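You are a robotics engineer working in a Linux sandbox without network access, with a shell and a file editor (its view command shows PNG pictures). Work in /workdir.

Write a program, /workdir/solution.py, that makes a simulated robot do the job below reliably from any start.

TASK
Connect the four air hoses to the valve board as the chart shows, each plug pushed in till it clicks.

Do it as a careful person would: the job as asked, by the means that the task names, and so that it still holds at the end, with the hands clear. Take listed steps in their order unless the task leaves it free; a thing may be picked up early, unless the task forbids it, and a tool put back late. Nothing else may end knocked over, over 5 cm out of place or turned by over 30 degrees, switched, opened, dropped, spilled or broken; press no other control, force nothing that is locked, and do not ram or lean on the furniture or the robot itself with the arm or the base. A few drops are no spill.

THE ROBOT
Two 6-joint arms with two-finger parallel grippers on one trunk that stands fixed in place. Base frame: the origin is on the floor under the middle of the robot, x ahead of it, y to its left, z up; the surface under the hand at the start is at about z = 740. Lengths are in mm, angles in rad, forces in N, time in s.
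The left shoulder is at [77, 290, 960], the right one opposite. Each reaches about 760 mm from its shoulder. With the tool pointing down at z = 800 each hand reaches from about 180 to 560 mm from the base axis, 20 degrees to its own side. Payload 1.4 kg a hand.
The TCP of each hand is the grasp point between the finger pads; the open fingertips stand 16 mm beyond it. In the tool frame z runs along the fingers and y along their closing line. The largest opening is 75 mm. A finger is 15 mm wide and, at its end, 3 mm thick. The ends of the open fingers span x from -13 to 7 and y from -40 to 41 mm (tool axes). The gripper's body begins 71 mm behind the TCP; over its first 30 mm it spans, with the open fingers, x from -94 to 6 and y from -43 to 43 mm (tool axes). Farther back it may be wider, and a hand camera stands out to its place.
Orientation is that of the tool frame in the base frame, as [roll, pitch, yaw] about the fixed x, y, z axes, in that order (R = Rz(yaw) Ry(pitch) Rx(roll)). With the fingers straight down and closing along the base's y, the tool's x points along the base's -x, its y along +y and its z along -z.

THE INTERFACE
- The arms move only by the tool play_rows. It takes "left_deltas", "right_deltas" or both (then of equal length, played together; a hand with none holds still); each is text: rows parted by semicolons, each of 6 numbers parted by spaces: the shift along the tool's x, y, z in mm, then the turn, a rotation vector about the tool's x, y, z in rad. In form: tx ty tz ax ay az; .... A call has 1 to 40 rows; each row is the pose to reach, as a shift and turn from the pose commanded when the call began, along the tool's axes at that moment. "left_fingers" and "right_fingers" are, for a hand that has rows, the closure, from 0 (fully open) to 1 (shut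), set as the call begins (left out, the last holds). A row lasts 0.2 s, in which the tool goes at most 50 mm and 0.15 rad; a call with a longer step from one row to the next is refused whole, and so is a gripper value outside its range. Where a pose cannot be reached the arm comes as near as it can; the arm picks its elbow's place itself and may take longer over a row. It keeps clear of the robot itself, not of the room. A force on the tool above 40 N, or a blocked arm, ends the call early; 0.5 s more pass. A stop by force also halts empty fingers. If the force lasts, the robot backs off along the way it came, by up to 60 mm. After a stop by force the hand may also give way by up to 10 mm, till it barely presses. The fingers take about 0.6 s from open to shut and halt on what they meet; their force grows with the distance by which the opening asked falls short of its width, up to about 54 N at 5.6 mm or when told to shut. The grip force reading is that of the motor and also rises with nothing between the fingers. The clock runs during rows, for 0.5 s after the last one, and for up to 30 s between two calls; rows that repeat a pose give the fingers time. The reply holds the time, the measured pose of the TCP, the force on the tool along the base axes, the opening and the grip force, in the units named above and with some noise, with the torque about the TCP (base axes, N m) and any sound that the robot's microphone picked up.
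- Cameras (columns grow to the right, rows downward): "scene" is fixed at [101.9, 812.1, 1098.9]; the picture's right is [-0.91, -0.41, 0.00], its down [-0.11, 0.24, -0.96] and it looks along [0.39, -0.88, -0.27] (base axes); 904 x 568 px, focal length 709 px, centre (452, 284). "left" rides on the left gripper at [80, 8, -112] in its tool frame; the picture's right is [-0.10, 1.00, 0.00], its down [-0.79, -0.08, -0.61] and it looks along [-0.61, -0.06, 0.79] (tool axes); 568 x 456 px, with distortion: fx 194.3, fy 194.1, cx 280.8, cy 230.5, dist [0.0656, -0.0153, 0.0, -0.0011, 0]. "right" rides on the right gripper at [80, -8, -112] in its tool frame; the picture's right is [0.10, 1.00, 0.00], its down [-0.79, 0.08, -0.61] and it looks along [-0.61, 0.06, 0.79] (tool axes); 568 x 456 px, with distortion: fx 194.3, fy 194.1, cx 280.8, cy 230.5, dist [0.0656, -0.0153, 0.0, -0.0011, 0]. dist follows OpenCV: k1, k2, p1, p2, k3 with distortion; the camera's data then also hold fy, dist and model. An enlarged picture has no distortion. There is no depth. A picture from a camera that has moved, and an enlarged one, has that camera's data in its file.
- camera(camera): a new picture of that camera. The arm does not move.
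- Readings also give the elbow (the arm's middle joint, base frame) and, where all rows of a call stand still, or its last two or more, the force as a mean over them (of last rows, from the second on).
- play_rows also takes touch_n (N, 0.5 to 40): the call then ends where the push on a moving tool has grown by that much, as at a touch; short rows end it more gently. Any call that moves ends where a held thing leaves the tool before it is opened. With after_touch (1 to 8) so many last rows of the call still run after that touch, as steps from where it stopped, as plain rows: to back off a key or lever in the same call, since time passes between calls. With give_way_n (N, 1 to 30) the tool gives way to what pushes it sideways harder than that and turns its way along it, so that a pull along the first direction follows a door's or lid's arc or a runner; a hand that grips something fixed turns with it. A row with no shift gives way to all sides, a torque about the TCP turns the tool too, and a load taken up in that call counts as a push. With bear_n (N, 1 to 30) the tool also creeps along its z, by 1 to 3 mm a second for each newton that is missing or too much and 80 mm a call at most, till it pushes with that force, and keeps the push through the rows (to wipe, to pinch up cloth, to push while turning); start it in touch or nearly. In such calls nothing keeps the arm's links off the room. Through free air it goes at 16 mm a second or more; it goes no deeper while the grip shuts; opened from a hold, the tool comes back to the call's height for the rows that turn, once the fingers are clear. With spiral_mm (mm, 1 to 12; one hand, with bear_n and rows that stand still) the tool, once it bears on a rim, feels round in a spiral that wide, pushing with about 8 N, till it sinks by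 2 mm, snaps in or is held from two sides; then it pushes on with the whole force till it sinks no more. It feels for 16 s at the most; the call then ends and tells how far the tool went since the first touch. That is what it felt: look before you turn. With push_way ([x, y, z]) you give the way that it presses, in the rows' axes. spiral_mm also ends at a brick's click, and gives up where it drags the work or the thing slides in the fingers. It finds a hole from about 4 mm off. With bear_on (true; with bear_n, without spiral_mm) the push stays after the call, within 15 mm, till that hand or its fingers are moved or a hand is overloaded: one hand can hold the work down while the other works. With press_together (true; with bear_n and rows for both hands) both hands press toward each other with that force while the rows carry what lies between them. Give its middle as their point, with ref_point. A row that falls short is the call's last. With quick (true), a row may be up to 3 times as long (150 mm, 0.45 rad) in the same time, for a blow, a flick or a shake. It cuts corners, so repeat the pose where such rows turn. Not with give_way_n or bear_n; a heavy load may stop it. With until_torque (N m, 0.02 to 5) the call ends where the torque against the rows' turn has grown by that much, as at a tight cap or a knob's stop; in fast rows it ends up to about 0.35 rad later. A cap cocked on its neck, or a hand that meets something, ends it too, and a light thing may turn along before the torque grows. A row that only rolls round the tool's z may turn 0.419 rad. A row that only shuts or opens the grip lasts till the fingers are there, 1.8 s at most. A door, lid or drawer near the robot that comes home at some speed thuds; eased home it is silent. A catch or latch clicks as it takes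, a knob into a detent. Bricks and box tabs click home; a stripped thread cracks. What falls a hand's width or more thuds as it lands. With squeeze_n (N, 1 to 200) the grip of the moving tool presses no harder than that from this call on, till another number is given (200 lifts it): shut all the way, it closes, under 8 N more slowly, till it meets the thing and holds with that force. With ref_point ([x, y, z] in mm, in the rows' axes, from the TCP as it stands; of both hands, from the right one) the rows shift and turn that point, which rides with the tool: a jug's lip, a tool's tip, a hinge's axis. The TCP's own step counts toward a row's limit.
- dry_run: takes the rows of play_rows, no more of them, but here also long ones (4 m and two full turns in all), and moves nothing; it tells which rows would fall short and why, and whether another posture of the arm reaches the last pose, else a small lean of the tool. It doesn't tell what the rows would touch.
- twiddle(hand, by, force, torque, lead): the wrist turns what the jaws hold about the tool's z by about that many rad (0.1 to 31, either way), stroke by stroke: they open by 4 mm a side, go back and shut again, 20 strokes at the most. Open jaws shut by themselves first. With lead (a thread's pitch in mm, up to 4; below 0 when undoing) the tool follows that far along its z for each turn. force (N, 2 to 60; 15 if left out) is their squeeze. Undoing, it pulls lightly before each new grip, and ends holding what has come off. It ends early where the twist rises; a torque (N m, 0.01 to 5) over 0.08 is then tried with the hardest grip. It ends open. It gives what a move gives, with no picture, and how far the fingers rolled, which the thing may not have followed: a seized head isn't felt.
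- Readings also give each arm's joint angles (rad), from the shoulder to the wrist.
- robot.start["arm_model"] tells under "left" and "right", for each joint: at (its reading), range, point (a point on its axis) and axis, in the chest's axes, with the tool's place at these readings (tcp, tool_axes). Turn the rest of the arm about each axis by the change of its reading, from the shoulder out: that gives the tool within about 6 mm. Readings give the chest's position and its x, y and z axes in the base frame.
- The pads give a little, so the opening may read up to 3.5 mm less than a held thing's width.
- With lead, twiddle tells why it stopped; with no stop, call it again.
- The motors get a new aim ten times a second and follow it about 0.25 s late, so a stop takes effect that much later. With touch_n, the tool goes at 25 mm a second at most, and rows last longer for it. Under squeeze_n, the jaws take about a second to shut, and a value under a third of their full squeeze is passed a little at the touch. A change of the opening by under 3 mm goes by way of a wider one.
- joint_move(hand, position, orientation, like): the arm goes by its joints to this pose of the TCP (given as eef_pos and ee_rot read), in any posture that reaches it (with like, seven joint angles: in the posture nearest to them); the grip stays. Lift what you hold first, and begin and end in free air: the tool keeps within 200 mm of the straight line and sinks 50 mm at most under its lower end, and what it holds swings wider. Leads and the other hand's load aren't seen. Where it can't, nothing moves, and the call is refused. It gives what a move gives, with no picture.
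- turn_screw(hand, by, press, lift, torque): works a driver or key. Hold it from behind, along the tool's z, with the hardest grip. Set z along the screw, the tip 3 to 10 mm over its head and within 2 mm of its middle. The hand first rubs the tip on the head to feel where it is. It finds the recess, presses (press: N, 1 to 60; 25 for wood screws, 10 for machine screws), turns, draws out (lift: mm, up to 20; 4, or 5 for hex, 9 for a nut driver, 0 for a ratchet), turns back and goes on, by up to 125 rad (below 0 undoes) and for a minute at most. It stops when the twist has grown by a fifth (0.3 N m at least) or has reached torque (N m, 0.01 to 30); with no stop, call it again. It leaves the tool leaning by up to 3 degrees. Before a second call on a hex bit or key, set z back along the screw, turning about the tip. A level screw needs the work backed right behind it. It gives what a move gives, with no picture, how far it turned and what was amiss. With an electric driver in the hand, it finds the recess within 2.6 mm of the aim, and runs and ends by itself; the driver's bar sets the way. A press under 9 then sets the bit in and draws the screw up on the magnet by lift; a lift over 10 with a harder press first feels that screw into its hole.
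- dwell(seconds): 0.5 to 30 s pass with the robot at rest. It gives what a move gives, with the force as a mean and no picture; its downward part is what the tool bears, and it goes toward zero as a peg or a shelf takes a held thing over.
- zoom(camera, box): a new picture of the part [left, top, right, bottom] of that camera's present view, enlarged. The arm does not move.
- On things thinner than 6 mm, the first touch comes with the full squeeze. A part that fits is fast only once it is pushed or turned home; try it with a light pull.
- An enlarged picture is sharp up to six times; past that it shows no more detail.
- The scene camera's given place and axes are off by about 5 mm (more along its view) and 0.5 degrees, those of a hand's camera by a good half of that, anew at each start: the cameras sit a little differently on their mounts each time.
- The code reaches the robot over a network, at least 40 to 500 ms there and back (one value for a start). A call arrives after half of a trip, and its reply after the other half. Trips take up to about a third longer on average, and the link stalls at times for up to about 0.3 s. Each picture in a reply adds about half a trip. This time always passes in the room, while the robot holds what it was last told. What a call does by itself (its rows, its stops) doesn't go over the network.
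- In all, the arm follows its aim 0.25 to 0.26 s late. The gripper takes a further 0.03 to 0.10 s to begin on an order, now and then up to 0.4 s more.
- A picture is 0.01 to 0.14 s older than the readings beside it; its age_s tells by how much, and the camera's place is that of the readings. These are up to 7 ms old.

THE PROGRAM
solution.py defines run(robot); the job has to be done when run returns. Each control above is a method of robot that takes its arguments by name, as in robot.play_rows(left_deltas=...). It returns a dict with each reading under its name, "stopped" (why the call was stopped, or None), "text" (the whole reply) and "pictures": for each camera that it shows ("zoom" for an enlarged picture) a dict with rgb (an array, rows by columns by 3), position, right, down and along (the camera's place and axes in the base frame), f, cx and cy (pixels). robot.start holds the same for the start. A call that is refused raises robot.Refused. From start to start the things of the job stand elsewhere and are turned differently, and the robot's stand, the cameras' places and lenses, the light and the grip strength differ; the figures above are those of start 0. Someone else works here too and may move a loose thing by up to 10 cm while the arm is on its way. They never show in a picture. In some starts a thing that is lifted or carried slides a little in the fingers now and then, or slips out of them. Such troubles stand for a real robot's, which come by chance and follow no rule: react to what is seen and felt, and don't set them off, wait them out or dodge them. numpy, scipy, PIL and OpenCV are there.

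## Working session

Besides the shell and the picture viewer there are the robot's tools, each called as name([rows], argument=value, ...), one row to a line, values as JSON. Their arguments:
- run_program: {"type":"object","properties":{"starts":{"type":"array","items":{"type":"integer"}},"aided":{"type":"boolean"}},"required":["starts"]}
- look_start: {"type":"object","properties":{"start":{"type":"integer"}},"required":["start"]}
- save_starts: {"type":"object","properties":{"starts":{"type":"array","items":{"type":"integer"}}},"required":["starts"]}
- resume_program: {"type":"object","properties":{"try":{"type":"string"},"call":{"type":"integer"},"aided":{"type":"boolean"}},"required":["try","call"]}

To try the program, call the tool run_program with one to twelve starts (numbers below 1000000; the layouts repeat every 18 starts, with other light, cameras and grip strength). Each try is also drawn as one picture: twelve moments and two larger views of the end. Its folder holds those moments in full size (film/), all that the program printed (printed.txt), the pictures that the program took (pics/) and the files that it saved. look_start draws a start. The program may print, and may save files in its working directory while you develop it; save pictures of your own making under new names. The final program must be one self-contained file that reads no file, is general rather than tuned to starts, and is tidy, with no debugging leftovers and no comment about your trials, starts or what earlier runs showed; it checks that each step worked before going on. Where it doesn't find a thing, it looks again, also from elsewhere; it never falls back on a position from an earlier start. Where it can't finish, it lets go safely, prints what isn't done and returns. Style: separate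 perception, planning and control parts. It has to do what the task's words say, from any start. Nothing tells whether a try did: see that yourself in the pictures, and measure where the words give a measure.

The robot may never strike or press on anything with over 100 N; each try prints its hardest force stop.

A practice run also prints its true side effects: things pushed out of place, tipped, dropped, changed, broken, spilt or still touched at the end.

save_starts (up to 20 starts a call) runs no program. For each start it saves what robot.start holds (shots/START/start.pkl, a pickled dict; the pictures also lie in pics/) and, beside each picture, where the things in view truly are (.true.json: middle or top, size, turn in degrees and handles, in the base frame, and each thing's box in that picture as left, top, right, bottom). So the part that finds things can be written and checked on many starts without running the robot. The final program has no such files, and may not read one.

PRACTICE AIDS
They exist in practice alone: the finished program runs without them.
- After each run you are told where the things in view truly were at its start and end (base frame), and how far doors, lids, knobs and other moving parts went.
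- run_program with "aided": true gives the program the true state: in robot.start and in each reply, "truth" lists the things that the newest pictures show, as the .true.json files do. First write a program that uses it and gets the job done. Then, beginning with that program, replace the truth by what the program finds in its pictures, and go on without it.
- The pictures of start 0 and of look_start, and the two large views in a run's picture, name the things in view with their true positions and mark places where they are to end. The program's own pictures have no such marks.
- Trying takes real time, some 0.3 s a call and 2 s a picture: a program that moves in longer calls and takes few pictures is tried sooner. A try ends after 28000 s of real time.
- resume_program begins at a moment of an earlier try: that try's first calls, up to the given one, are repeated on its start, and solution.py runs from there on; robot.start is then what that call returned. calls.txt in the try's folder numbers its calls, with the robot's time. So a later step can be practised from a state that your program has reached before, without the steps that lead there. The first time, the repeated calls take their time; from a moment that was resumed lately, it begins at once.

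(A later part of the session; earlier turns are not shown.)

```bash
cd /workdir/dev; ls -la; wc -l *.py; cat build.sh; cat a_head.py b_view.py
```

```text
total 220
drwxr-xr-x 2 agent agent  4096 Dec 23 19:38 .
drwxr-xr-x 9 agent agent  4096 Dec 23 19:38 ..
-rw-r--r-- 1 agent agent  5364 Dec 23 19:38 a_head.py
-rw-r--r-- 1 agent agent  2829 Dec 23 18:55 b_view.py
-rw-r--r-- 1 agent agent  2037 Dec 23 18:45 base.py
-rwxr-xr-x 1 agent agent   337 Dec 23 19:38 build.sh
-rw-r--r-- 1 agent agent  9888 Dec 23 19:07 c_board.py
-rw-r--r-- 1 agent agent  2993 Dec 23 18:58 ctl0.py
-rw-r--r-- 1 agent agent  6771 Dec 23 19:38 d2_sense.py
-rw-r--r-- 1 agent agent  8219 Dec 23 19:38 d_plug.py
-rw-r--r-- 1 agent agent   713 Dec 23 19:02 dbg.py
-rw-r--r-- 1 agent agent  1153 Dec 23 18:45 e1.py
-rw-r--r-- 1 agent agent   988 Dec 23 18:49 e2.py
-rw-r--r-- 1 agent agent  1574 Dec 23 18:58 e3.py
-rw-r--r-- 1 agent agent  7046 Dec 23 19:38 e_arm.py
-rw-r--r-- 1 agent agent   788 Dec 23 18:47 fit1.py
-rw-r--r-- 1 agent agent   772 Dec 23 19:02 fit2.py
-rw-r--r-- 1 agent agent 10710 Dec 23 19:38 g_plan.py
-rw-r--r-- 1 agent agent  1347 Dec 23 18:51 geo1.py
-rw-r--r-- 1 agent agent  1460 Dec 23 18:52 geo2.py
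-rw-r--r-- 1 agent agent  1302 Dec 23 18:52 geo3.py
-rw-r--r-- 1 agent agent   973 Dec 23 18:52 geo4.py
-rw-r--r-- 1 agent agent  1495 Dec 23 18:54 glyph.py
-rw-r--r-- 1 agent agent  7357 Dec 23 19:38 h_arm.py
-rw-r--r-- 1 agent agent 14402 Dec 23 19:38 i_job.py
-rw-r--r-- 1 agent agent  1472 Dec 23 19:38 ld.py
-rw-r--r-- 1 agent agent   848 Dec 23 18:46 mont.py
-rw-r--r-- 1 agent agent  3123 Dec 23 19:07 p1.py
-rw-r--r-- 1 agent agent   522 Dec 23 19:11 p2.py
-rw-r--r-- 1 agent agent  3588 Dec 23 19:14 p3.py
-rw-r--r-- 1 agent agent   509 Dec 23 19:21 p4.py
-rw-r--r-- 1 agent agent   727 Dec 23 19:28 p5.py
-rw-r--r-- 1 agent agent  1528 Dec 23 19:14 pc.py
-rw-r--r-- 1 agent agent  1413 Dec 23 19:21 pr.py
-rw-r--r-- 1 agent agent   988 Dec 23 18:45 reach.py
-rw-r--r-- 1 agent agent   910 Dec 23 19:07 rec.py
-rw-r--r-- 1 agent agent   488 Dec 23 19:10 show.py
-rw-r--r-- 1 agent agent  3811 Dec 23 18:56 t_ba.py
-rw-r--r-- 1 agent agent  1742 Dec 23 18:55 t_board.py
-rw-r--r-- 1 agent agent  2092 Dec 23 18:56 t_cal.py
-rw-r--r-- 1 agent agent  1090 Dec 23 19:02 t_plug.py
-rw-r--r-- 1 agent agent  3202 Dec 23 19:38 z_dbg.py
   142 a_head.py
    77 b_view.py
    43 base.py
   203 c_board.py
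    51 ctl0.py
   130 d2_sense.py
   153 d_plug.py
    12 dbg.py
    23 e1.py
    15 e2.py
    29 e3.py
   140 e_arm.py
    17 fit1.py
    13 fit2.py
   195 g_plan.py
    21 geo1.py
    30 geo2.py
    24 geo3.py
    15 geo4.py
    28 glyph.py
   147 h_arm.py
   285 i_job.py
    22 ld.py
    21 mont.py
    46 p1.py
    11 p2.py
    57 p3.py
     9 p4.py
    11 p5.py
    23 pc.py
    18 pr.py
    23 reach.py
    17 rec.py
    11 show.py
    67 t_ba.py
    28 t_board.py
    32 t_cal.py
    21 t_plug.py
    53 z_dbg.py
  2263 total
#!/bin/bash
cd /workdir/dev
M="a_head.py b_view.py c_board.py d_plug.py d2_sense.py e_arm.py g_plan.py h_arm.py i_job.py"
if [ "$1" = final ]; then cat $M | grep -v '^ *DBG(' > ../solution.py; else cat $M z_dbg.py $@ > ../solution.py; fi
python3 -m pyflakes ../solution.py 2>/dev/null | grep -v DBG; python3 -m py_compile ../solution.py
"""Connect the four air hoses to the valve board as its chart shows.

Everything is worked out in the board's frame: the origin lies on the table under the middle of the row of
ports, x points into the board, y to the left and z up.  Lengths are in mm, angles in rad, forces in N.
"""
import itertools
from dataclasses import dataclass, field

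import cv2
import numpy as np
from scipy import ndimage
from scipy.optimize import least_squares
from scipy.spatial.transform import Rotation

# ======================================================================================================
# The parts and the hand
# ======================================================================================================
HANDS = ("left", "right")
COLOURS = ("red", "yellow", "green", "blue")
TABLE_Z = 740.0

PORT_NAMES = ("C1", "C2", "1A", "1B", "2A", "2B", "L1", "L2")
PORT_Y = np.array([196.0, 144.0, 75.0, 25.0, -25.0, -75.0, -144.0, -196.0])
PORT_Z = 45.0
RING_RADII = (5.0, 9.9)
PLATE_FRONT, PLATE_TOP, PLATE_HALF = -4.0, 8.0, 216.0
BLOCK_TOP = 84.0
BLOCK_SPANS = ((-212.0, -180.0), (-160.0, -128.0), (-98.0, 98.0), (128.0, 160.0), (180.0, 212.0))

# The lettering over the ports: pen strokes of each sign, and for each port the two signs' left ends,
# their base line over the port and their size.
STROKES = {
    "1": ([(1.1, 10), (5, 12.2), (5, 1)], [(1, 1), (8.3, 1)]),
    "2": ([(1.4, 9.9), (2.5, 11.5), (4.9, 12.1), (7.1, 11.5), (8.1, 9.6), (7, 7.4), (2.5, 3.4), (1.2, 1), (8.4, 1)],),
    "A": ([(1.4, 1), (6.4, 12), (11.5, 1)], [(3.2, 4.1), (9.6, 4.1)]),
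    "B": ([(8, 6.8), (10.6, 5.2), (10.7, 2.5), (8.2, 1), (1.3, 1), (1.3, 12), (7.8, 12), (10, 11), (10.1, 9), (8, 6.9),
           (1.3, 6.8)],),
    "C": ([(11.2, 9.9), (9.4, 11.6), (6.6, 12.1), (3.6, 11.3), (1.8, 9), (1.3, 6.5), (1.8, 4), (3.6, 1.7), (6.6, 0.9),
           (9.4, 1.4), (11.3, 3.4)],),
    "L": ([(1.4, 12), (1.4, 1), (9.2, 1)],),
}
LETTERING = ((-11.9, 2.4, 20.6, 1.0), (-11.9, 2.2, 20.6, 1.0), (-11.7, -1.2, 20.7, 1.0), (-11.6, -0.6, 20.6, 1.0),
             (-11.9, -1.2, 20.6, 1.0), (-12.0, -0.5, 20.5, 1.0), (-10.9, 1.6, 20.1, 1.07), (-10.7, 1.0, 20.1, 1.07))
LABEL_RISE, LABEL_FRONT = 27.0, -0.25

# A plug along its own x, from the middle of its coloured body.
BODY_HALF, NUT_END, PIN_END, COLLAR_END = 10.85, 18.3, 31.3, -19.5
HEX_FLAT, HEX_CORNER = 7.25, 8.37
PIN_TIP, SEATED_DEPTH = np.array([PIN_END, 0, 0]), 12.5
HOSE_SPAN = 290.0  # from a port to the other plug of its hose, when the hose is drawn out

# The hand in the tool's frame: for each depth along the fingers, how far a finger reaches along -x and how thick it is.
FINGER_DEPTHS = (-71.0, -54.0, -40.0, -16.0, 0.0, 16.0)
FINGER_FRONTS = (-94.0, -75.0, -48.0, -27.0, -15.0, -4.0)
FINGER_THICKNESS = (29.0, 22.0, 16.0, 6.6, 4.5, 2.5)
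FINGER_TIP = np.array([7.0, 0.0, 16.0])
CAMERA_MIDDLE, CAMERA_HALF = np.array([86.0, 0.0, -120.0]), np.array([15.0, 22.0, 15.0])
FULL_GAP = 75.0


# ======================================================================================================
# Geometry
# ======================================================================================================
def turn(vector):
    return cv2.Rodrigues(np.asarray(vector, float))[0]


def turn_of(matrix):
    return Rotation.from_matrix(matrix).as_rotvec()


def apply(matrix, vector):
    return (matrix @ vector[..., None])[..., 0]


def unit(vector):
    return vector / np.linalg.norm(vector)


def wrap(angle):
    return (angle + np.pi) % (2 * np.pi) - np.pi


@dataclass
class Pose:
    """A rigid frame, or a row of them: its origin p and its axes, the columns of R."""
    p: np.ndarray
    R: np.ndarray

    def __matmul__(self, other):
        return Pose(self.p + apply(self.R, other.p), self.R @ other.R)

    def __call__(self, points):
        return np.asarray(points, float) @ np.swapaxes(self.R, -1, -2) + self.p

    def __getitem__(self, index):
        return Pose(self.p[index], self.R[index])

    def inverse(self):
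        back = np.swapaxes(self.R, -1, -2)
        return Pose(-apply(back, self.p), back)

    def moved(self, shift):
        return Pose(self.p + shift, self.R)

    def changed(self, step):
        """Shifted by step[:3] and turned about its origin by step[3:], both along the outer axes."""
        return Pose(self.p + step[:3], turn(step[3:]) @ self.R)

    def step_to(self, other):
        return np.concatenate([other.p - self.p, turn_of(other.R @ np.swapaxes(self.R, -1, -2))], -1)

    @property
    def heading(self):
        return np.arctan2(self.R[..., 1, 0], self.R[..., 0, 0])

    def levelled(self):
        return flat_pose(*self.p, self.heading)


def stack(poses):
    return Pose(np.array([pose.p for pose in poses]), np.array([pose.R for pose in poses]))


def flat_pose(x, y, z, heading):
    return Pose(np.array([x, y, z], float), turn([0, 0, heading]))


def port_point(port):
    return np.array([0.0, PORT_Y[port], PORT_Z])


def plug_at_port(port, depth):
    """A plug in line with a port, its pin's tip `depth` beyond the mouth."""
    return flat_pose(depth - PIN_END, PORT_Y[port], PORT_Z, 0)


def tool_pose(point, heading, lean):
    """Fingers down with the camera behind them, their tips swung forward, towards `heading`, by `lean`."""
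    return Pose(np.array(point, float), turn([0, 0, heading]) @ turn([0, np.pi - lean, 0]))


# ======================================================================================================
# Perception: pictures
# ======================================================================================================
@dataclass
class View:
    """A picture without distortion and the pose of its camera (x right, y down, z ahead)."""
    rgb: np.ndarray
    camera: Pose
    f: float
    centre: np.ndarray

    def seen_from(self, camera):
        return View(self.rgb, camera, self.f, self.centre)

    def pixels(self, points):
        local = (np.asarray(points, float) - self.camera.p) @ self.camera.R
        depth = np.where(local[..., 2:] > 1.0, local[..., 2:], 1e-3)
        return local[..., :2] / depth * self.f + self.centre

    def rays(self, pixels):
        flat = (np.asarray(pixels, float) - self.centre) / self.f
        return np.concatenate([flat, np.ones_like(flat[..., :1])], -1) @ self.camera.R.T

    def on_plane(self, pixels, axis, level):
        rays = self.rays(pixels)
        return self.camera.p + rays * ((level - self.camera.p[axis]) / rays[..., axis:axis + 1])

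    def shows(self, pixels, margin=1.0):
        size = np.array(self.rgb.shape[1::-1]) - 1
        return ((pixels >= margin) & (pixels <= size - margin)).all(-1)


def sample(image, pixels, outside=0.0):
    pixels = np.clip(pixels, -1e4, 1e4).astype(np.float32)
    return cv2.remap(image, pixels[..., 0], pixels[..., 1], cv2.INTER_LINEAR, borderValue=(outside,) * 4)


def goldness(rgb):
    rgb = rgb.astype(np.float32)
    return (0.5 * (rgb[..., 0] + rgb[..., 1]) - rgb[..., 2]) / (rgb.sum(-1) + 30)


def brightness(rgb):
    return np.log(rgb.astype(np.float32).mean(-1) + 20)


def peak_offset(before, at, after):
    """Where, between three samples, the parabola through them has its top."""
    bend = np.minimum(before - 2 * at + after, -1e-9)
    return np.clip(0.5 * (before - after) / bend, -1, 1)


def fit(residuals, start, prior_mean, prior_weight, steps, scale=1.5, rounds=8):
    """Robust Gauss-Newton with a Gaussian prior; `residuals` are in standard deviations.

    Returns the solution, its information matrix and its residuals.
    """
    x = np.array(start, float)
    for _ in range(rounds):
        r = residuals(x)
        jacobian = np.stack([(residuals(x + step) - r) / step.sum() for step in np.diag(steps)], 1)
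        weighted = jacobian.T / (1 + (r / scale) ** 2)
        information = weighted @ jacobian + prior_weight
        change = -np.linalg.solve(information, weighted @ r + prior_weight @ (x - prior_mean))
        x += change
        if np.all(np.abs(change) < steps):
            break
    return x, information, residuals(x)


def prior(*sigmas):
    return np.diag(1 / np.square(np.hstack(sigmas)))


POSE_STEPS = np.array([1e-2, 1e-2, 1e-2, 1e-4, 1e-4, 1e-4])
```

```bash
cd /workdir/dev; cat c_board.py d_plug.py
```

```text
# ======================================================================================================
# Perception: the camera's pose from the board
# ======================================================================================================
@dataclass
class Mark:
    """A flat pattern on the board's face."""
    port: int
    ring: bool
    point: np.ndarray
    pattern: np.ndarray


MARK_SCALE = 2.5


def draw_mark(width, height, paint):
    fine = 8
    canvas = np.zeros((int(height * MARK_SCALE) * fine, int(width * MARK_SCALE) * fine), np.uint8)
    scale = MARK_SCALE * fine

    def place(points):
        return np.rint(np.array(points) * [scale, -scale] + (np.array(canvas.shape[::-1]) - 1) / 2).astype(np.int32)

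    paint(canvas, place, scale)
    small = cv2.resize(canvas, None, fx=1 / fine, fy=1 / fine, interpolation=cv2.INTER_AREA)
    return cv2.GaussianBlur(small.astype(np.float32) / 255, (0, 0), 0.9)


def board_marks():
    def ring(canvas, place, scale):
        across, up = np.meshgrid(*(np.arange(n) - (n - 1) / 2 for n in canvas.shape[::-1]))
        radius = np.hypot(across, up) / scale
        canvas[(radius > RING_RADII[0]) & (radius < RING_RADII[1])] = 255

    def label(port):
        def paint(canvas, place, scale):
            *lefts, base, size = LETTERING[port]
            canvas[:] = 255
            for sign, left in zip(PORT_NAMES[port], lefts):
                lines = [place(np.array(line) * size + [left, base - LABEL_RISE]) for line in STROKES[sign]]
                cv2.polylines(canvas, lines, False, 0, int(2.4 * size * scale))
        return paint

    marks = []
    for port, y in enumerate(PORT_Y):
        marks.append(Mark(port, True, np.array([0, y, PORT_Z]), draw_mark(25, 25, ring)))
        marks.append(Mark(port, False, np.array([LABEL_FRONT, y, PORT_Z + LABEL_RISE]), draw_mark(28, 17, label(port))))
    return marks


MARKS = board_marks()


def face_grid(point, shape, margin):
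    """Points of the board's face around `point`, as a picture of `shape` with `margin` more pixels all round."""
    down, across = (np.arange(-margin, n + margin) - (n - 1) / 2 for n in shape)
    y, z = np.meshgrid(point[1] - across / MARK_SCALE, point[2] - down / MARK_SCALE)
    return np.stack([np.full_like(y, point[0]), y, z], -1)


def mark_scores(view, layers, mark, reach):
    """How well the mark matches when shifted over the face by up to `reach`; None if it is out of the picture."""
    margin = int(reach * MARK_SCALE)
    pixels = view.pixels(face_grid(mark.point, mark.pattern.shape, margin))
    shown = view.shows(pixels)
    if not (shown[margin:-margin, margin:-margin].all() if reach < 6 else shown.mean() > 0.3):
        return None
    layer = layers[mark.ring]
    patch = sample(layer, pixels, float(layer.mean()))
    patch += np.resize(np.float32([0.004, -0.004, 0.0]), patch.shape)
    return cv2.matchTemplate(patch, mark.pattern, cv2.TM_CCOEFF_NORMED)


def best_shift(scores):
    """The best score and its shift on the face, as a vector of the board's frame."""
    row, column = np.unravel_index(scores[1:-1, 1:-1].argmax(), np.array(scores.shape) - 2)
    around = scores[row:row + 3, column:column + 3]
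    middle = (scores.shape[0] - 3) / 2
    shift = np.array([0, middle - column - peak_offset(*around[1]), middle - row - peak_offset(*around[:, 1])])
    return (around[1, 1] if around[1, 1] >= around.max() else 0.0), shift / MARK_SCALE


def match_marks(view, layers, marks, reach, least):
    found = []
    for mark in marks:
        scores = mark_scores(view, layers, mark, reach)
        if scores is not None:
            score, shift = best_shift(scores)
            if score > least:
                found.append((mark, view.pixels(mark.point + shift)))
    return found


def match_edges(view, light, reach):
    """Points of the dark plate's foot and of the blocks' feet, with the pixels where these edges are seen."""
    along = np.arange(-206.0, 207.0, 8.0)
    on_block = [y for y in along if any(low + 5 < y < high - 5 for low, high in BLOCK_SPANS)]
    points = np.array([(PLATE_FRONT, y, -0.5) for y in along] + [(0.0, y, PLATE_TOP) for y in on_block])
    sign = np.r_[-np.ones(len(along)), np.ones(len(on_block))]
    rise = np.arange(-reach - 1, reach + 1.01, 0.25)
    pixels = view.pixels(points[:, None] + rise[:, None] * [0, 0, 1])
    profile = ndimage.gaussian_filter1d(np.exp(sample(light, pixels)), 1.5, axis=1)
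    slope = (profile[:, 2:] - profile[:, :-2]) * sign[:, None]
    rows, top = np.arange(len(points)), slope[:, 1:-1].argmax(1) + 1
    bright, dark = (profile[rows, np.clip(top + 1 + side * 6 * sign.astype(int), 0, len(rise) - 1)] for side in (1, -1))
    good = view.shows(pixels).all(1) & (bright > 1.5 * dark) & (top > 2) & (top < len(rise) - 5)
    seen = rise[top + 1] + 0.25 * peak_offset(slope[rows, top - 1], slope[rows, top], slope[rows, top + 1])
    return points[good], view.pixels(points + seen[:, None] * [0, 0, 1])[good]


def solve_camera(view, guess, spread, found, edges=None):
    """The camera pose that explains the matches best, held loosely to `guess`."""
    points, pixels = np.array([mark.point for mark, _ in found]), np.array([pixel for _, pixel in found])
    noise = 0.15 + 0.1 * view.f / np.linalg.norm(points - view.camera.p, axis=1, keepdims=True)

    def residuals(step):
        trial = view.seen_from(guess.changed(step))
        errors = ((trial.pixels(points) - pixels) / noise).ravel()
        if edges is None or not len(edges[0]):
            return errors
        rays = trial.rays(edges[1])
        height = trial.camera.p[2] + rays[:, 2] * (edges[0][:, 0] - trial.camera.p[0]) / rays[:, 0]
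        return np.r_[errors, (height - edges[0][:, 2]) / 0.6]

    weight = prior([spread[0]] * 3, [spread[1]] * 3)
    step = fit(residuals, guess.step_to(view.camera), np.zeros(6), weight, POSE_STEPS, 12.0, 4)[0]
    step, information, errors = fit(residuals, step, np.zeros(6), weight, POSE_STEPS)
    agree = np.abs(errors[:2 * len(found)]).reshape(-1, 2).max(1) < 4
    return view.seen_from(guess.changed(step)), information - weight, [f for f, ok in zip(found, agree) if ok]


@dataclass
class Fix:
    """A view whose camera was placed by the board's marks."""
    view: View
    information: np.ndarray
    marks: list


def track_board(view, spread=(8.0, 0.04), plugged=(), reach=24.0):
    """Correct a view's camera pose, which is good to about `spread`, by the board; None if too little shows."""
    layers = {True: goldness(view.rgb), False: brightness(view.rgb)}
    marks = [mark for mark in MARKS if not (mark.ring and mark.port in plugged)]
    guess = view.camera
    maps = [scores for scores in (mark_scores(view, layers, mark, reach) for mark in marks) if scores is not None]
    if len(maps) < 3:
        return None
    votes = sum(cv2.blur(cv2.dilate(np.clip(scores - 0.45, 0, 1), np.ones((9, 9))), (7, 7)) for scores in maps)
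    view = view.seen_from(guess.moved(-best_shift(votes)[1]))
    for window, least, with_edges in ((5.5, 0.68, False), (4.0, 0.68, True), (2.0, 0.75, True)):
        found = match_marks(view, layers, marks, window, least)
        if len(found) < 3:
            return None
        edges = match_edges(view, layers[False], window) if with_edges else None
        view, information, found = solve_camera(view, guess, spread, found, edges)
    ports = {mark.port for mark, _ in found}
    if len(found) < 3 or len(ports) < 2 or sum(not mark.ring for mark, _ in found) < 2:
        return None
    return Fix(view, information, found)


def ring_pixels(rgb):
    """The middles of all golden rings in a picture."""
    gold = cv2.GaussianBlur(goldness(rgb), (0, 0), 0.7)
    middles = []
    for level in np.arange(0.06, 0.26, 0.02):
        outlines, tree = cv2.findContours((gold > level).astype(np.uint8), cv2.RETR_CCOMP, cv2.CHAIN_APPROX_NONE)
        for outline, (_, _, child, parent) in zip(outlines, [] if tree is None else tree[0]):
            if parent >= 0 or child < 0 or len(outline) < 24:
                continue
            middle, (short, long), _ = cv2.fitEllipse(outline)
            oval = abs(cv2.contourArea(outline) / (np.pi * short * long / 4 + 1e-9) - 1) < 0.06 and short > 0.4 * long
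            if oval and all(np.hypot(*np.subtract(middle, other)) > 6 for other in middles):
                middles.append(middle)
    return np.array(middles).reshape(-1, 2)


def find_board(view):
    """Place a camera by the board from nothing but its height over the table and its rough tilt."""
    pixels = ring_pixels(view.rgb)
    pixels = pixels[view.rays(pixels)[:, 2] < -0.05]
    spots = view.on_plane(pixels, 2, PORT_Z) @ [1, 1j, 0]
    guesses = []
    for (i, j), (a, b) in itertools.product(itertools.permutations(range(len(spots)), 2),
                                            itertools.combinations(range(len(PORT_Y)), 2)):
        scale = (spots[i] - spots[j]) / (1j * (PORT_Y[a] - PORT_Y[b]))
        if b - a < 3 or not 0.65 < abs(scale) < 1.6 or abs(np.angle(scale)) > 1.0:
            continue
        origin = spots[i] - scale * 1j * PORT_Y[a]
        gaps = np.abs((origin + scale * 1j * PORT_Y)[:, None] - spots) / abs(scale)
        hits = gaps.min(1) < 10
        if hits.sum() >= 4:
            guesses.append((gaps.min(1)[hits].mean() / 10 - hits.sum(), origin, scale, hits, gaps.argmin(1)))
    for _, origin, scale, hits, nearest in sorted(guesses, key=lambda guess: guess[0])[:6]:
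        camera = flat_pose(origin.real, origin.imag, 0, np.angle(scale)).inverse() @ view.camera
        found = [(MARKS[2 * port], pixels[nearest[port]]) for port in np.flatnonzero(hits)]
        rough = solve_camera(view.seen_from(camera), camera, (40.0, 0.05), found)[0]
        fix = track_board(rough, (20.0, 0.08), reach=8.0)
        if fix is not None and len(fix.marks) >= 9:
            return fix
    return None


# ======================================================================================================
# Perception: plugs and hoses
# ======================================================================================================
def table_tint(view):
    """The table's colour in this picture, scaled to a mean of one."""
    x, y = np.meshgrid(np.arange(-190.0, -30.0, 4.0), np.arange(-220.0, 220.0, 4.0))
    pixels = view.pixels(np.stack([x, y, np.zeros_like(x)], -1))
    colours = sample(view.rgb, pixels)[view.shows(pixels)].astype(float)
    tint = np.median(colours[colours.sum(1) >= np.median(colours.sum(1))], axis=0)
    return tint / tint.mean()


class Colours:
    """How strongly each pixel shows each hose colour, with the table taken as grey."""

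    def __init__(self, rgb, tint):
        balanced = cv2.GaussianBlur(rgb.astype(np.float32), (0, 0), 0.7) / tint.astype(np.float32)
        r, g, b = np.moveaxis(balanced, -1, 0)
        self.light = balanced.mean(-1)
        self.strength = {"red": r - np.maximum(g, b), "green": g - np.maximum(r, b), "blue": b - r,
                         "yellow": np.minimum(r, g) - b}
        top = balanced.max(-1) + 12
        self.black = top < 12 + 0.3 * np.percentile(self.light, 80)
        self.mask = {"red": self.strength["red"] > 0.38 * top,
                     "green": (self.strength["green"] > 0.14 * top) & (g - r > 0.3 * top),
                     "blue": (self.strength["blue"] > 0.38 * top) & (b > 1.1 * g),
                     "yellow": (self.strength["yellow"] > 0.33 * top) & (r > 0.95 * g)}


HEXAGON = HEX_CORNER * np.array([[0, np.cos(a), np.sin(a)] for a in np.radians(np.arange(0, 360, 60))])
FACE_NORMALS = (HEXAGON + np.roll(HEXAGON, -1, 0)) / (2 * HEX_FLAT)


def body_edges(eye):
    """Points on the edges of a plug's coloured body that show from `eye` (both in the plug's frame).

    Returns the points, the edges' directions, a point of a face inside each, and whether it is an outline.
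    """
    back, front = HEXAGON - [BODY_HALF, 0, 0], HEXAGON + [BODY_HALF, 0, 0]
    side_shows, back_shows = FACE_NORMALS @ eye > HEX_FLAT + 0.03 * np.linalg.norm(eye), eye[0] < -BODY_HALF - 5
    edges = []
    for i in range(6):
        j, face = (i + 1) % 6, FACE_NORMALS[i] * HEX_FLAT
        if side_shows[i]:
            edges.append((front[i], front[j], face, True))
        if side_shows[i] or back_shows:
            edges.append((back[i], back[j], face if side_shows[i] else [-BODY_HALF, 0, 0], side_shows[i] != back_shows))
        if side_shows[i] or side_shows[j]:
            edges.append((back[j], front[j], FACE_NORMALS[i if side_shows[i] else j] * HEX_FLAT,
                          side_shows[i] != side_shows[j]))
    rows = [(a + (b - a) * t, unit(b - a), inside, outline) for a, b, inside, outline in edges
            for t in np.linspace(0.16, 0.84, 8 if abs(b - a)[0] > 1 else 5)]
    return tuple(np.array(column) for column in zip(*rows))


def match_body(view, colours, colour, plug, reach, creases):
    """Where the picture shows the edges of a plug that lies within `reach` of the pose `plug`."""
    points, ways, insides, outline = body_edges(plug.inverse()(view.camera.p))
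    pixels = view.pixels(plug(points))
    along = view.pixels(plug(points + ways)) - pixels
    normals = along[:, ::-1] * [1, -1] / np.linalg.norm(along, axis=1, keepdims=True)
    normals *= np.sign(((pixels - view.pixels(plug(insides))) * normals).sum(1, keepdims=True))
    scale = view.f / np.linalg.norm(plug.p - view.camera.p)
    side = int(np.clip(np.rint(0.9 * scale), 3, 6)) * 2
    offsets = 0.5 * np.arange(-side - int(2 * reach * scale) - 2, side + int(2 * reach * scale) + 3)
    lines = pixels[:, None] + offsets[:, None] * normals[:, None]
    rows, inner = np.arange(len(points)), slice(side, -side)
    strength, light, mask = (ndimage.gaussian_filter1d(sample(layer, lines), 1.2, axis=1) for layer in
                             (colours.strength[colour], np.log(colours.light + 10), colours.mask[colour] * np.float32(1)))
    before, after = mask[:, :-2 * side], mask[:, 2 * side:]
    slope = np.where(outline[:, None], -np.gradient(strength, axis=1), np.abs(np.gradient(light, axis=1)))[:, inner]
    border = (before > 0.6) & (strength[:, 2 * side:] < 0.6 * strength[:, :-2 * side])
    fits = np.where(outline[:, None], border, creases & (before > 0.6) & (after > 0.6) & (slope > 0.008))
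    top = np.where(fits, slope, 0)[:, 1:-1].argmax(1) + 1
    good = (fits[rows, top] & (slope[rows, top] >= np.maximum(slope[rows, top - 1], slope[rows, top + 1]))
            & view.shows(pixels, 4))
    offset = offsets[inner][top] + 0.5 * peak_offset(slope[rows, top - 1], slope[rows, top], slope[rows, top + 1])
    seen = pixels + offset[:, None] * normals
    return points[good], seen[good], normals[good], outline[good], outline.sum()


def fit_plug(view, colours, colour, guess, spread, start=None, reaches=(3.0, 2.0, 1.2, 0.8)):
    """Fit the coloured body to the picture; `spread` holds the guess's sigmas along and about its own axes.

    Returns the plug's pose and the share of its outline that the picture bears out.
    """
    def posed(step):
        return guess @ Pose(step[:3], turn([0, *step[4:]]) @ turn([step[3], 0, 0]))

    step = np.zeros(6) if start is None else start
    noise = 0.3 + 0.1 * view.f / np.linalg.norm(guess.p - view.camera.p)
    share = 0.0
    for reach in reaches:
        points, seen, normals, outline, count = match_body(view, colours, colour, posed(step), reach, reach < 1.5)
        if outline.sum() < 10:
            return guess, 0.0
        step, _, errors = fit(lambda s: ((view.pixels(posed(s)(points)) - seen) * normals).sum(1) / noise, step,
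                              np.zeros(6), 3 * prior(spread), POSE_STEPS, max(1.5, 2.5 * reach), 5)
        share = (np.abs(errors[outline]) < 2).sum() / count
    return posed(step), share


def plug_likeness(view, mask, plugs):
    """How well the coloured pixels fit each of the poses: body and collar coloured, nut and flanks not."""
    body = np.array([(x, y, 0) for x in (-7, 0, 7) for y in (-5, 0, 5)])
    collar = np.array([(-15, 0, 0), (-18, 0, 0), (-22, 0, 0), (-26, 0, 0)])
    nut = np.array([(19, -4, 0), (19, 4, 0), (24, 0, 0), (29, 0, 0)])
    flanks = np.array([(x, side * y, 0) for x, y in ((-21, 7), (-25, 7), (-4, 14), (5, 14)) for side in (-1, 1)])
    points = np.concatenate([body, collar, nut, flanks])
    weights = np.concatenate([np.full(len(part), weight / len(part)) for part, weight in
                              ((body, 0.5), (collar, 0.5), (nut, -0.5), (flanks, -0.6))])
    pixels = view.pixels(np.array([plug(points) for plug in plugs]))
    return sample(mask.astype(np.float32), pixels) @ weights


@dataclass
class Plug:
    colour: str
    pose: Pose
    quality: float


def table_grid(low, high, step, z):
    x, y = np.meshgrid(np.arange(low[0], high[0], step), np.arange(low[1], high[1], step), indexing="ij")
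    return np.stack([x, y, np.full_like(x, z)], -1)


LYING_SPREAD = (6.0, 6.0, 1.0, 0.15, 0.08, 0.4)


def lying_plugs(view, colours, colour, low, high, spread=LYING_SPREAD):
    """The plugs of a colour that lie on the table between the corners `low` and `high`, the surest first."""
    grid = table_grid(low, high, 1.0, HEX_FLAT)
    mask = colours.mask[colour]
    depth = cv2.distanceTransform(sample(mask.astype(np.uint8), view.pixels(grid)), cv2.DIST_L2, 5)
    blobs, count = ndimage.label(depth > 5.0)
    plugs = []
    for blob in range(1, count + 1):
        spots = grid[blobs == blob]
        if len(spots) > 900:
            continue
        tries = [flat_pose(*(spots.mean(0) + [dx, dy, 0]), heading) for dx in (-3, 0, 3) for dy in (-3, 0, 3)
                 for heading in np.radians(np.arange(0, 360, 7.5))]
        likeness = plug_likeness(view, mask, tries)
        if likeness.max() < 0.55:
            continue
        pose, share = fit_plug(view, colours, colour, tries[likeness.argmax()], spread)
        likeness = plug_likeness(view, mask, [pose])[0]
        if share > 0.4 and likeness > 0.55:
            plugs.append(Plug(colour, pose, share * likeness))
    return sorted(plugs, key=lambda plug: -plug.quality)
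```

```bash
cd /workdir/dev; cat d2_sense.py e_arm.py
```

```text
def seated_silhouette(view, port):
    return silhouette(view, plug_at_port(port, SEATED_DEPTH))


def silhouette(view, plug):
    """The pixels that a plug's body and collar cover, with a little room round them."""
    corners = np.concatenate([1.25 * HEXAGON + [x, 0, 0] for x in (-BODY_HALF - 2, NUT_END)] +
                             [0.7 * HEXAGON + [COLLAR_END - 2, 0, 0]])
    pixels = np.clip(view.pixels(plug(corners)), -5000, 5000).astype(np.int32)
    return cv2.fillConvexPoly(np.zeros(view.rgb.shape[:2], np.uint8), cv2.convexHull(pixels), 1) > 0


@dataclass
class Sight:
    view: View
    colours: Colours


@dataclass
class Table:
    """What a round of pictures shows of the table."""
    sights: list
    plugs: list = field(default_factory=list)

    def cluttered(self, points, plug):
        """Which points lie in something coloured other than `plug`: all pictures that show them have to agree."""
        points = np.reshape(points, (-1, 1, 3))
        points = np.pad(points, ((0, -len(points) % 64), (0, 0), (0, 0)), "edge").reshape(-1, 64, 3), len(points)
        points, count = points
        agreed, seen = np.ones((len(COLOURS), *points.shape[:2]), bool), np.zeros(points.shape[:2], bool)
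        for sight in self.sights:
            view, pixels = sight.view, sight.view.pixels(points)
            hidden = silhouette(view, plug.pose) | sight.colours.black
            shown = view.shows(pixels) & (sample(hidden.astype(np.uint8), pixels) == 0)
            room = 2 * int(1.2 * view.f / np.linalg.norm(plug.pose.p - view.camera.p) + 0.5) + 1
            for row, colour in enumerate(COLOURS):
                mask = cv2.dilate(sight.colours.mask[colour].astype(np.uint8), np.ones((room, room), np.uint8))
                agreed[row] &= ~shown | (sample(mask, pixels) > 0)
            seen |= shown
        return (agreed.any(0) & seen).ravel()[:count]


TABLE_CORNERS = ((-265.0, -420.0), (40.0, 460.0))


def find_plugs(sights, colour, seated, count):
    """The `count` surest loose plugs of a colour, from all pictures together."""
    found = []
    for sight in sights:
        for plug in lying_plugs(sight.view, sight.colours, colour, *TABLE_CORNERS):
            at_port = sight.view.on_plane(sight.view.pixels(plug.pose.p), 2, PORT_Z)
            taken = any(np.linalg.norm(at_port - plug_at_port(port, SEATED_DEPTH).p) < 14 for port in seated)
            on_board = plug.pose.p[0] > PLATE_FRONT and plug.pose.p[1] < PLATE_HALF
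            if not taken and not on_board:
                found.append(plug)
    plugs = []
    for plug in sorted(found, key=lambda plug: -plug.quality):
        same = [other for other in plugs if np.linalg.norm(other.pose.p - plug.pose.p) < 14]
        if same:
            same[0].quality += plug.quality
        else:
            plugs.append(plug)
    return sorted(plugs, key=lambda plug: -plug.quality)[:count]


def refit_plug(sight, colour, guess, spread, starts):
    """The best fit of a plug from several starts about `guess`, with the share of its outline that was found."""
    fits = [fit_plug(sight.view, sight.colours, colour, guess, spread, np.array(start, float)) for start in starts]
    return Plug(colour, *max(fits, key=lambda result: result[1]))


def locate_port(view, port):
    """Where the picture shows a port's mouth, from the edge of its golden ring; None if too little of it shows."""
    gold, blue = goldness(view.rgb), view.rgb[..., 2].astype(np.float32)
    angles = np.radians(np.arange(-20, 201, 4))
    spokes = np.stack([np.zeros_like(angles), np.cos(angles), np.sin(angles)], 1)
    middle, rows = port_point(port), np.arange(len(angles))
    for reach in (5.0, 2.5, 1.0):
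        radii = RING_RADII[1] + np.arange(-reach - 1, reach + 1.01, 0.1)
        pixels = view.pixels(middle + spokes[:, None] * radii[:, None])
        golds, blues = (ndimage.gaussian_filter1d(sample(layer, pixels), 2, axis=1) for layer in (gold, blue))
        rim = (golds[:, :-20] > 0.12) & (golds[:, 20:] < 0.5 * golds[:, :-20]) & (blues[:, 20:] > 1.5 * blues[:, :-20])
        drop = np.where(rim, golds[:, 8:-12] - golds[:, 12:-8], 0)[:, ::-1]
        strong = (drop >= ndimage.maximum_filter1d(drop, 15, axis=1)) & (drop > 0.5 * drop.max(1, keepdims=True))
        good = strong.any(1) & view.shows(pixels).all(1)
        if good.sum() < 14:
            return None
        edge = (middle + spokes * radii[10:-10][::-1][strong.argmax(1), None])[good]
        shift, _, errors = fit(lambda s: (np.linalg.norm(edge - middle - [0, *s], axis=1) - RING_RADII[1]) / 0.15,
                               np.zeros(2), np.zeros(2), prior([4.0, 4.0]), POSE_STEPS[:2], 2 * reach)
        middle = middle + [0, *shift]
    return middle if (np.abs(errors) < 2).sum() >= 14 else None


# ======================================================================================================
# Perception: the chart
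# ======================================================================================================
def chart_dots(view, colours):
    """The chart's black dots as (pixel, colour of the line that hangs from it), in the upright picture."""
    light = colours.light[::-1, ::-1]
    masks = np.array([colours.mask[colour][::-1, ::-1] for colour in COLOURS])
    dark = (light < 0.5 * cv2.morphologyEx(light, cv2.MORPH_CLOSE, np.ones((31, 31), np.uint8))) & ~masks.any(0)
    depth = cv2.distanceTransform(dark.astype(np.uint8), cv2.DIST_L2, 5)
    blobs, count = ndimage.label((depth > 2.7) & (depth >= 0.8 * ndimage.maximum_filter(depth, 9)))
    dots = []
    for blob, box in enumerate(ndimage.find_objects(blobs), 1):
        rows, columns = np.nonzero(blobs[box] == blob)
        row, column = int(box[0].start + rows.mean()), int(box[1].start + columns.mean())
        radius = depth[box].max()
        below = masks[:, row + int(1.3 * radius):row + int(4 * radius), max(column - int(radius), 0):column + int(radius) + 1]
        if np.ptp(rows) < 2 * radius and np.ptp(columns) < 2 * radius and below.size:
            lengths = below.any(2).mean(1)
            if lengths.max() > 0.6:
                dots.append((np.array([column, row]), COLOURS[lengths.argmax()]))
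    return dots


def read_chart(view, colours):
    """The hose colour for each port, from the chart's row of dots, which runs as the ports do; None if unclear."""
    dots = sorted(chart_dots(view, colours), key=lambda dot: dot[0][0])
    for (first, _), (last, _) in itertools.combinations(dots, 2):
        if last[0] - first[0] < 100:
            continue
        across = unit((last - first)[::-1] * [1.0, -1.0])
        row = [colour for pixel, colour in dots if abs((pixel - first) @ across) < 4]
        if sorted(row) == sorted(COLOURS * 2):
            return row
    return None


# ======================================================================================================
# The arm's model
# ======================================================================================================
JOINTS = [0, 1, 3, 4, 5, 6]
STIFFNESS = np.array([80.0, 80.0, 80.0, 10.0, 10.0, 10.0]) * 1000
FRICTION = np.array([7.8, 7.0, 16.0, 14.0, 12.0, 11.5]) / 1000
FRICTION_UNDER_LOAD = np.array([0, 1.8, 0, 0, 0, 0]) / 1000
FRICTION_BIAS = np.array([-0.5, -2.5, -3.5, 0, 0, 0]) / 1000
LEVER = np.array([1, 1, 1, 200, 200, 200.0])


def read_pose(readings, hand):
    return Pose(np.array(readings[hand + "_eef_pos"], float),
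                Rotation.from_euler("xyz", readings[hand + "_ee_rot"]).as_matrix())


def frame(position, axes):
    return Pose(np.array(position, float), Rotation.from_matrix(np.array(axes, float).T).as_matrix())


def camera_pose(picture):
    return frame(picture["position"], [picture["right"], picture["down"], picture["along"]])


class Chain:
    """One arm's joints as the robot describes them, in the base frame."""

    def __init__(self, start, hand):
        model, chest = start["arm_model"][hand], frame(start["chest position"], start["chest axes"])
        self.zero, self.limits = np.array(model["at"])[JOINTS], np.array(model["range"])[JOINTS]
        self.points = chest(np.array(model["point"])[JOINTS])
        self.axes = np.array([unit(chest.R @ axis) for axis in np.array(model["axis"])[JOINTS]])
        self.skews = np.cross(np.eye(3), self.axes[:, None])
        self.tool_at_zero = chest @ frame(model["tcp"], model["tool_axes"])

    def links(self, q):
        """The tool's pose, and each joint's axis and a point on it; q may hold many postures."""
        angles = (q - self.zero)[..., None, None]
        turns = np.eye(3) + np.sin(angles) * self.skews + (1 - np.cos(angles)) * (self.skews @ self.skews)
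        shifts = self.points - apply(turns, self.points)
        poses = list(itertools.accumulate((Pose(shifts[..., i, :], turns[..., i, :, :]) for i in range(6)),
                                          Pose.__matmul__))
        R, p = np.stack([pose.R for pose in poses], -3), np.stack([pose.p for pose in poses], -2)
        return poses[-1] @ self.tool_at_zero, apply(R, self.axes), apply(R, self.points) + p

    def tool(self, q):
        return self.links(q)[0]

    def jacobian(self, q, point=(0, 0, 0)):
        tool, axes, points = self.links(q)
        return np.vstack([np.cross(axes, tool(point) - points).T, axes.T])

    def gravity(self, q):
        """The weight's torque at each joint in N m, from rough masses of the links."""
        tool, axes, points = self.links(q)
        centres = np.stack([points[..., 0, :], points[..., 1:3, :].mean(-2), points[..., 2:4, :].mean(-2),
                            points[..., 4, :], points[..., 5, :], tool([-35.0, 0, -95])], -2)
        carried = np.triu(np.ones((6, 6))) * [0, 1.4, 1.0, 0.45, 0.4, 0.7]
        moments = carried @ centres - carried.sum(1, keepdims=True) * points
        return (axes * np.cross(moments, [0, 0, -9.81e-3])).sum(-1)

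    def solve(self, pose, q, low=-np.inf, high=np.inf):
        """The posture near q and within the bounds that comes nearest to `pose`, and by how many mm it misses."""
        q = np.broadcast_to(q, pose.p.shape[:-1] + (6,))
        for _ in range(25):
            tool, axes, points = self.links(q)
            miss = tool.step_to(pose) * LEVER
            slopes = np.concatenate([np.cross(axes, tool.p[..., None, :] - points), axes], -1) * LEVER
            normal = slopes @ np.swapaxes(slopes, -1, -2) + 30 * np.eye(6)
            change = np.linalg.solve(normal, apply(slopes, miss)[..., None])[..., 0]
            change *= np.minimum(1, 0.5 / (np.abs(change).max(-1, keepdims=True) + 1e-9))
            before, q = q, np.clip(q + change, low, high)
            if np.abs(q - before).max() < 1e-4:
                break
        return q, np.linalg.norm(miss, axis=-1)

    def friction(self, q):
        """By how much each joint stays behind its aim after moving down, and after moving up."""
        band = FRICTION + FRICTION_UNDER_LOAD * np.abs(self.gravity(q))
        return np.array([-band, band]) + FRICTION_BIAS


class Calibration:
    """Where the tool and its camera truly are in the board's frame at given joint readings.

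    It is learnt from pictures of the board: the joints' offsets, their sag and backlash under the arm's weight,
    the camera's seat and the board's place.
    """
    OFFSET, SAG, LASH, SEAT, BOARD = (slice(i, i + 6) for i in range(0, 30, 6))
    MEAN = np.r_[np.zeros(24), 475.0, 0.0, TABLE_Z, np.zeros(3)]
    SIGMA = np.r_[0.015, 0.015, 0.015, 0.05, 0.05, 0.05, 1e-4, 0.002, 0.002, 0.01, 0.01, 0.01, 1e-4, 1e-3, 1e-3,
                  0.004, 0.004, 0.004, 2.5, 2.5, 4.0, 0.006, 0.006, 0.006, 100, 100, 6, 0.01, 0.01, 0.3]
    SCATTER = np.array([0.35, 0.35, 0.35, 0.002, 0.002, 0.002])

    def __init__(self, chain, mount):
        self.chain, self.mount = chain, mount
        self.values = self.MEAN.copy()
        self.sightings = []

    def joints(self, q, values, torque=None):
        torque = self.chain.gravity(q) if torque is None else torque
        return q + values[self.OFFSET] + values[self.SAG] * torque + values[self.LASH] * np.tanh(torque / 0.1)

    def board(self, values=None):
        place = (self.values if values is None else values)[self.BOARD]
        return Pose(place[:3], turn(place[3:]))

    def seat(self, values=None):
        error = (self.values if values is None else values)[self.SEAT]
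        return self.mount @ Pose(error[:3], turn(error[3:]))

    def tool(self, q):
        return self.board().inverse() @ self.chain.tool(self.joints(q, self.values))

    def camera(self, q):
        return self.tool(q) @ self.seat()

    def solve(self, pose, q, margin=0.035):
        """The joint readings near q that bring the tool nearest to `pose`, and by how many mm it misses."""
        low, high = self.chain.limits.T + [[margin], [-margin]]
        for _ in range(2):
            error = self.joints(q, self.values) - q
            true, miss = self.chain.solve(self.board() @ pose, q + error, low + error, high + error)
            q = true - error
        return q, miss

    def learn(self, q, fix):
        spread = np.linalg.inv(fix.information + prior([300.0] * 3, [1.0] * 3)) + np.diag(self.SCATTER ** 2)
        self.sightings.append((q, fix.view.camera.p, fix.view.camera.R, np.linalg.cholesky(np.linalg.inv(spread)).T))
        q, p, R, weights = (np.array(column) for column in zip(*self.sightings))
        torque = self.chain.gravity(q)

        def residuals(values):
            cameras = self.board(values).inverse() @ self.chain.tool(self.joints(q, values, torque)) @ self.seat(values)
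            return apply(weights, Pose(p, R).step_to(cameras)).ravel()

        for scale in ((1e3, 3.0) if len(q) < 6 else (3.0,)):
            self.values = fit(residuals, self.values, self.MEAN, prior(self.SIGMA), self.SIGMA * 2e-3, scale, 6)[0]
```

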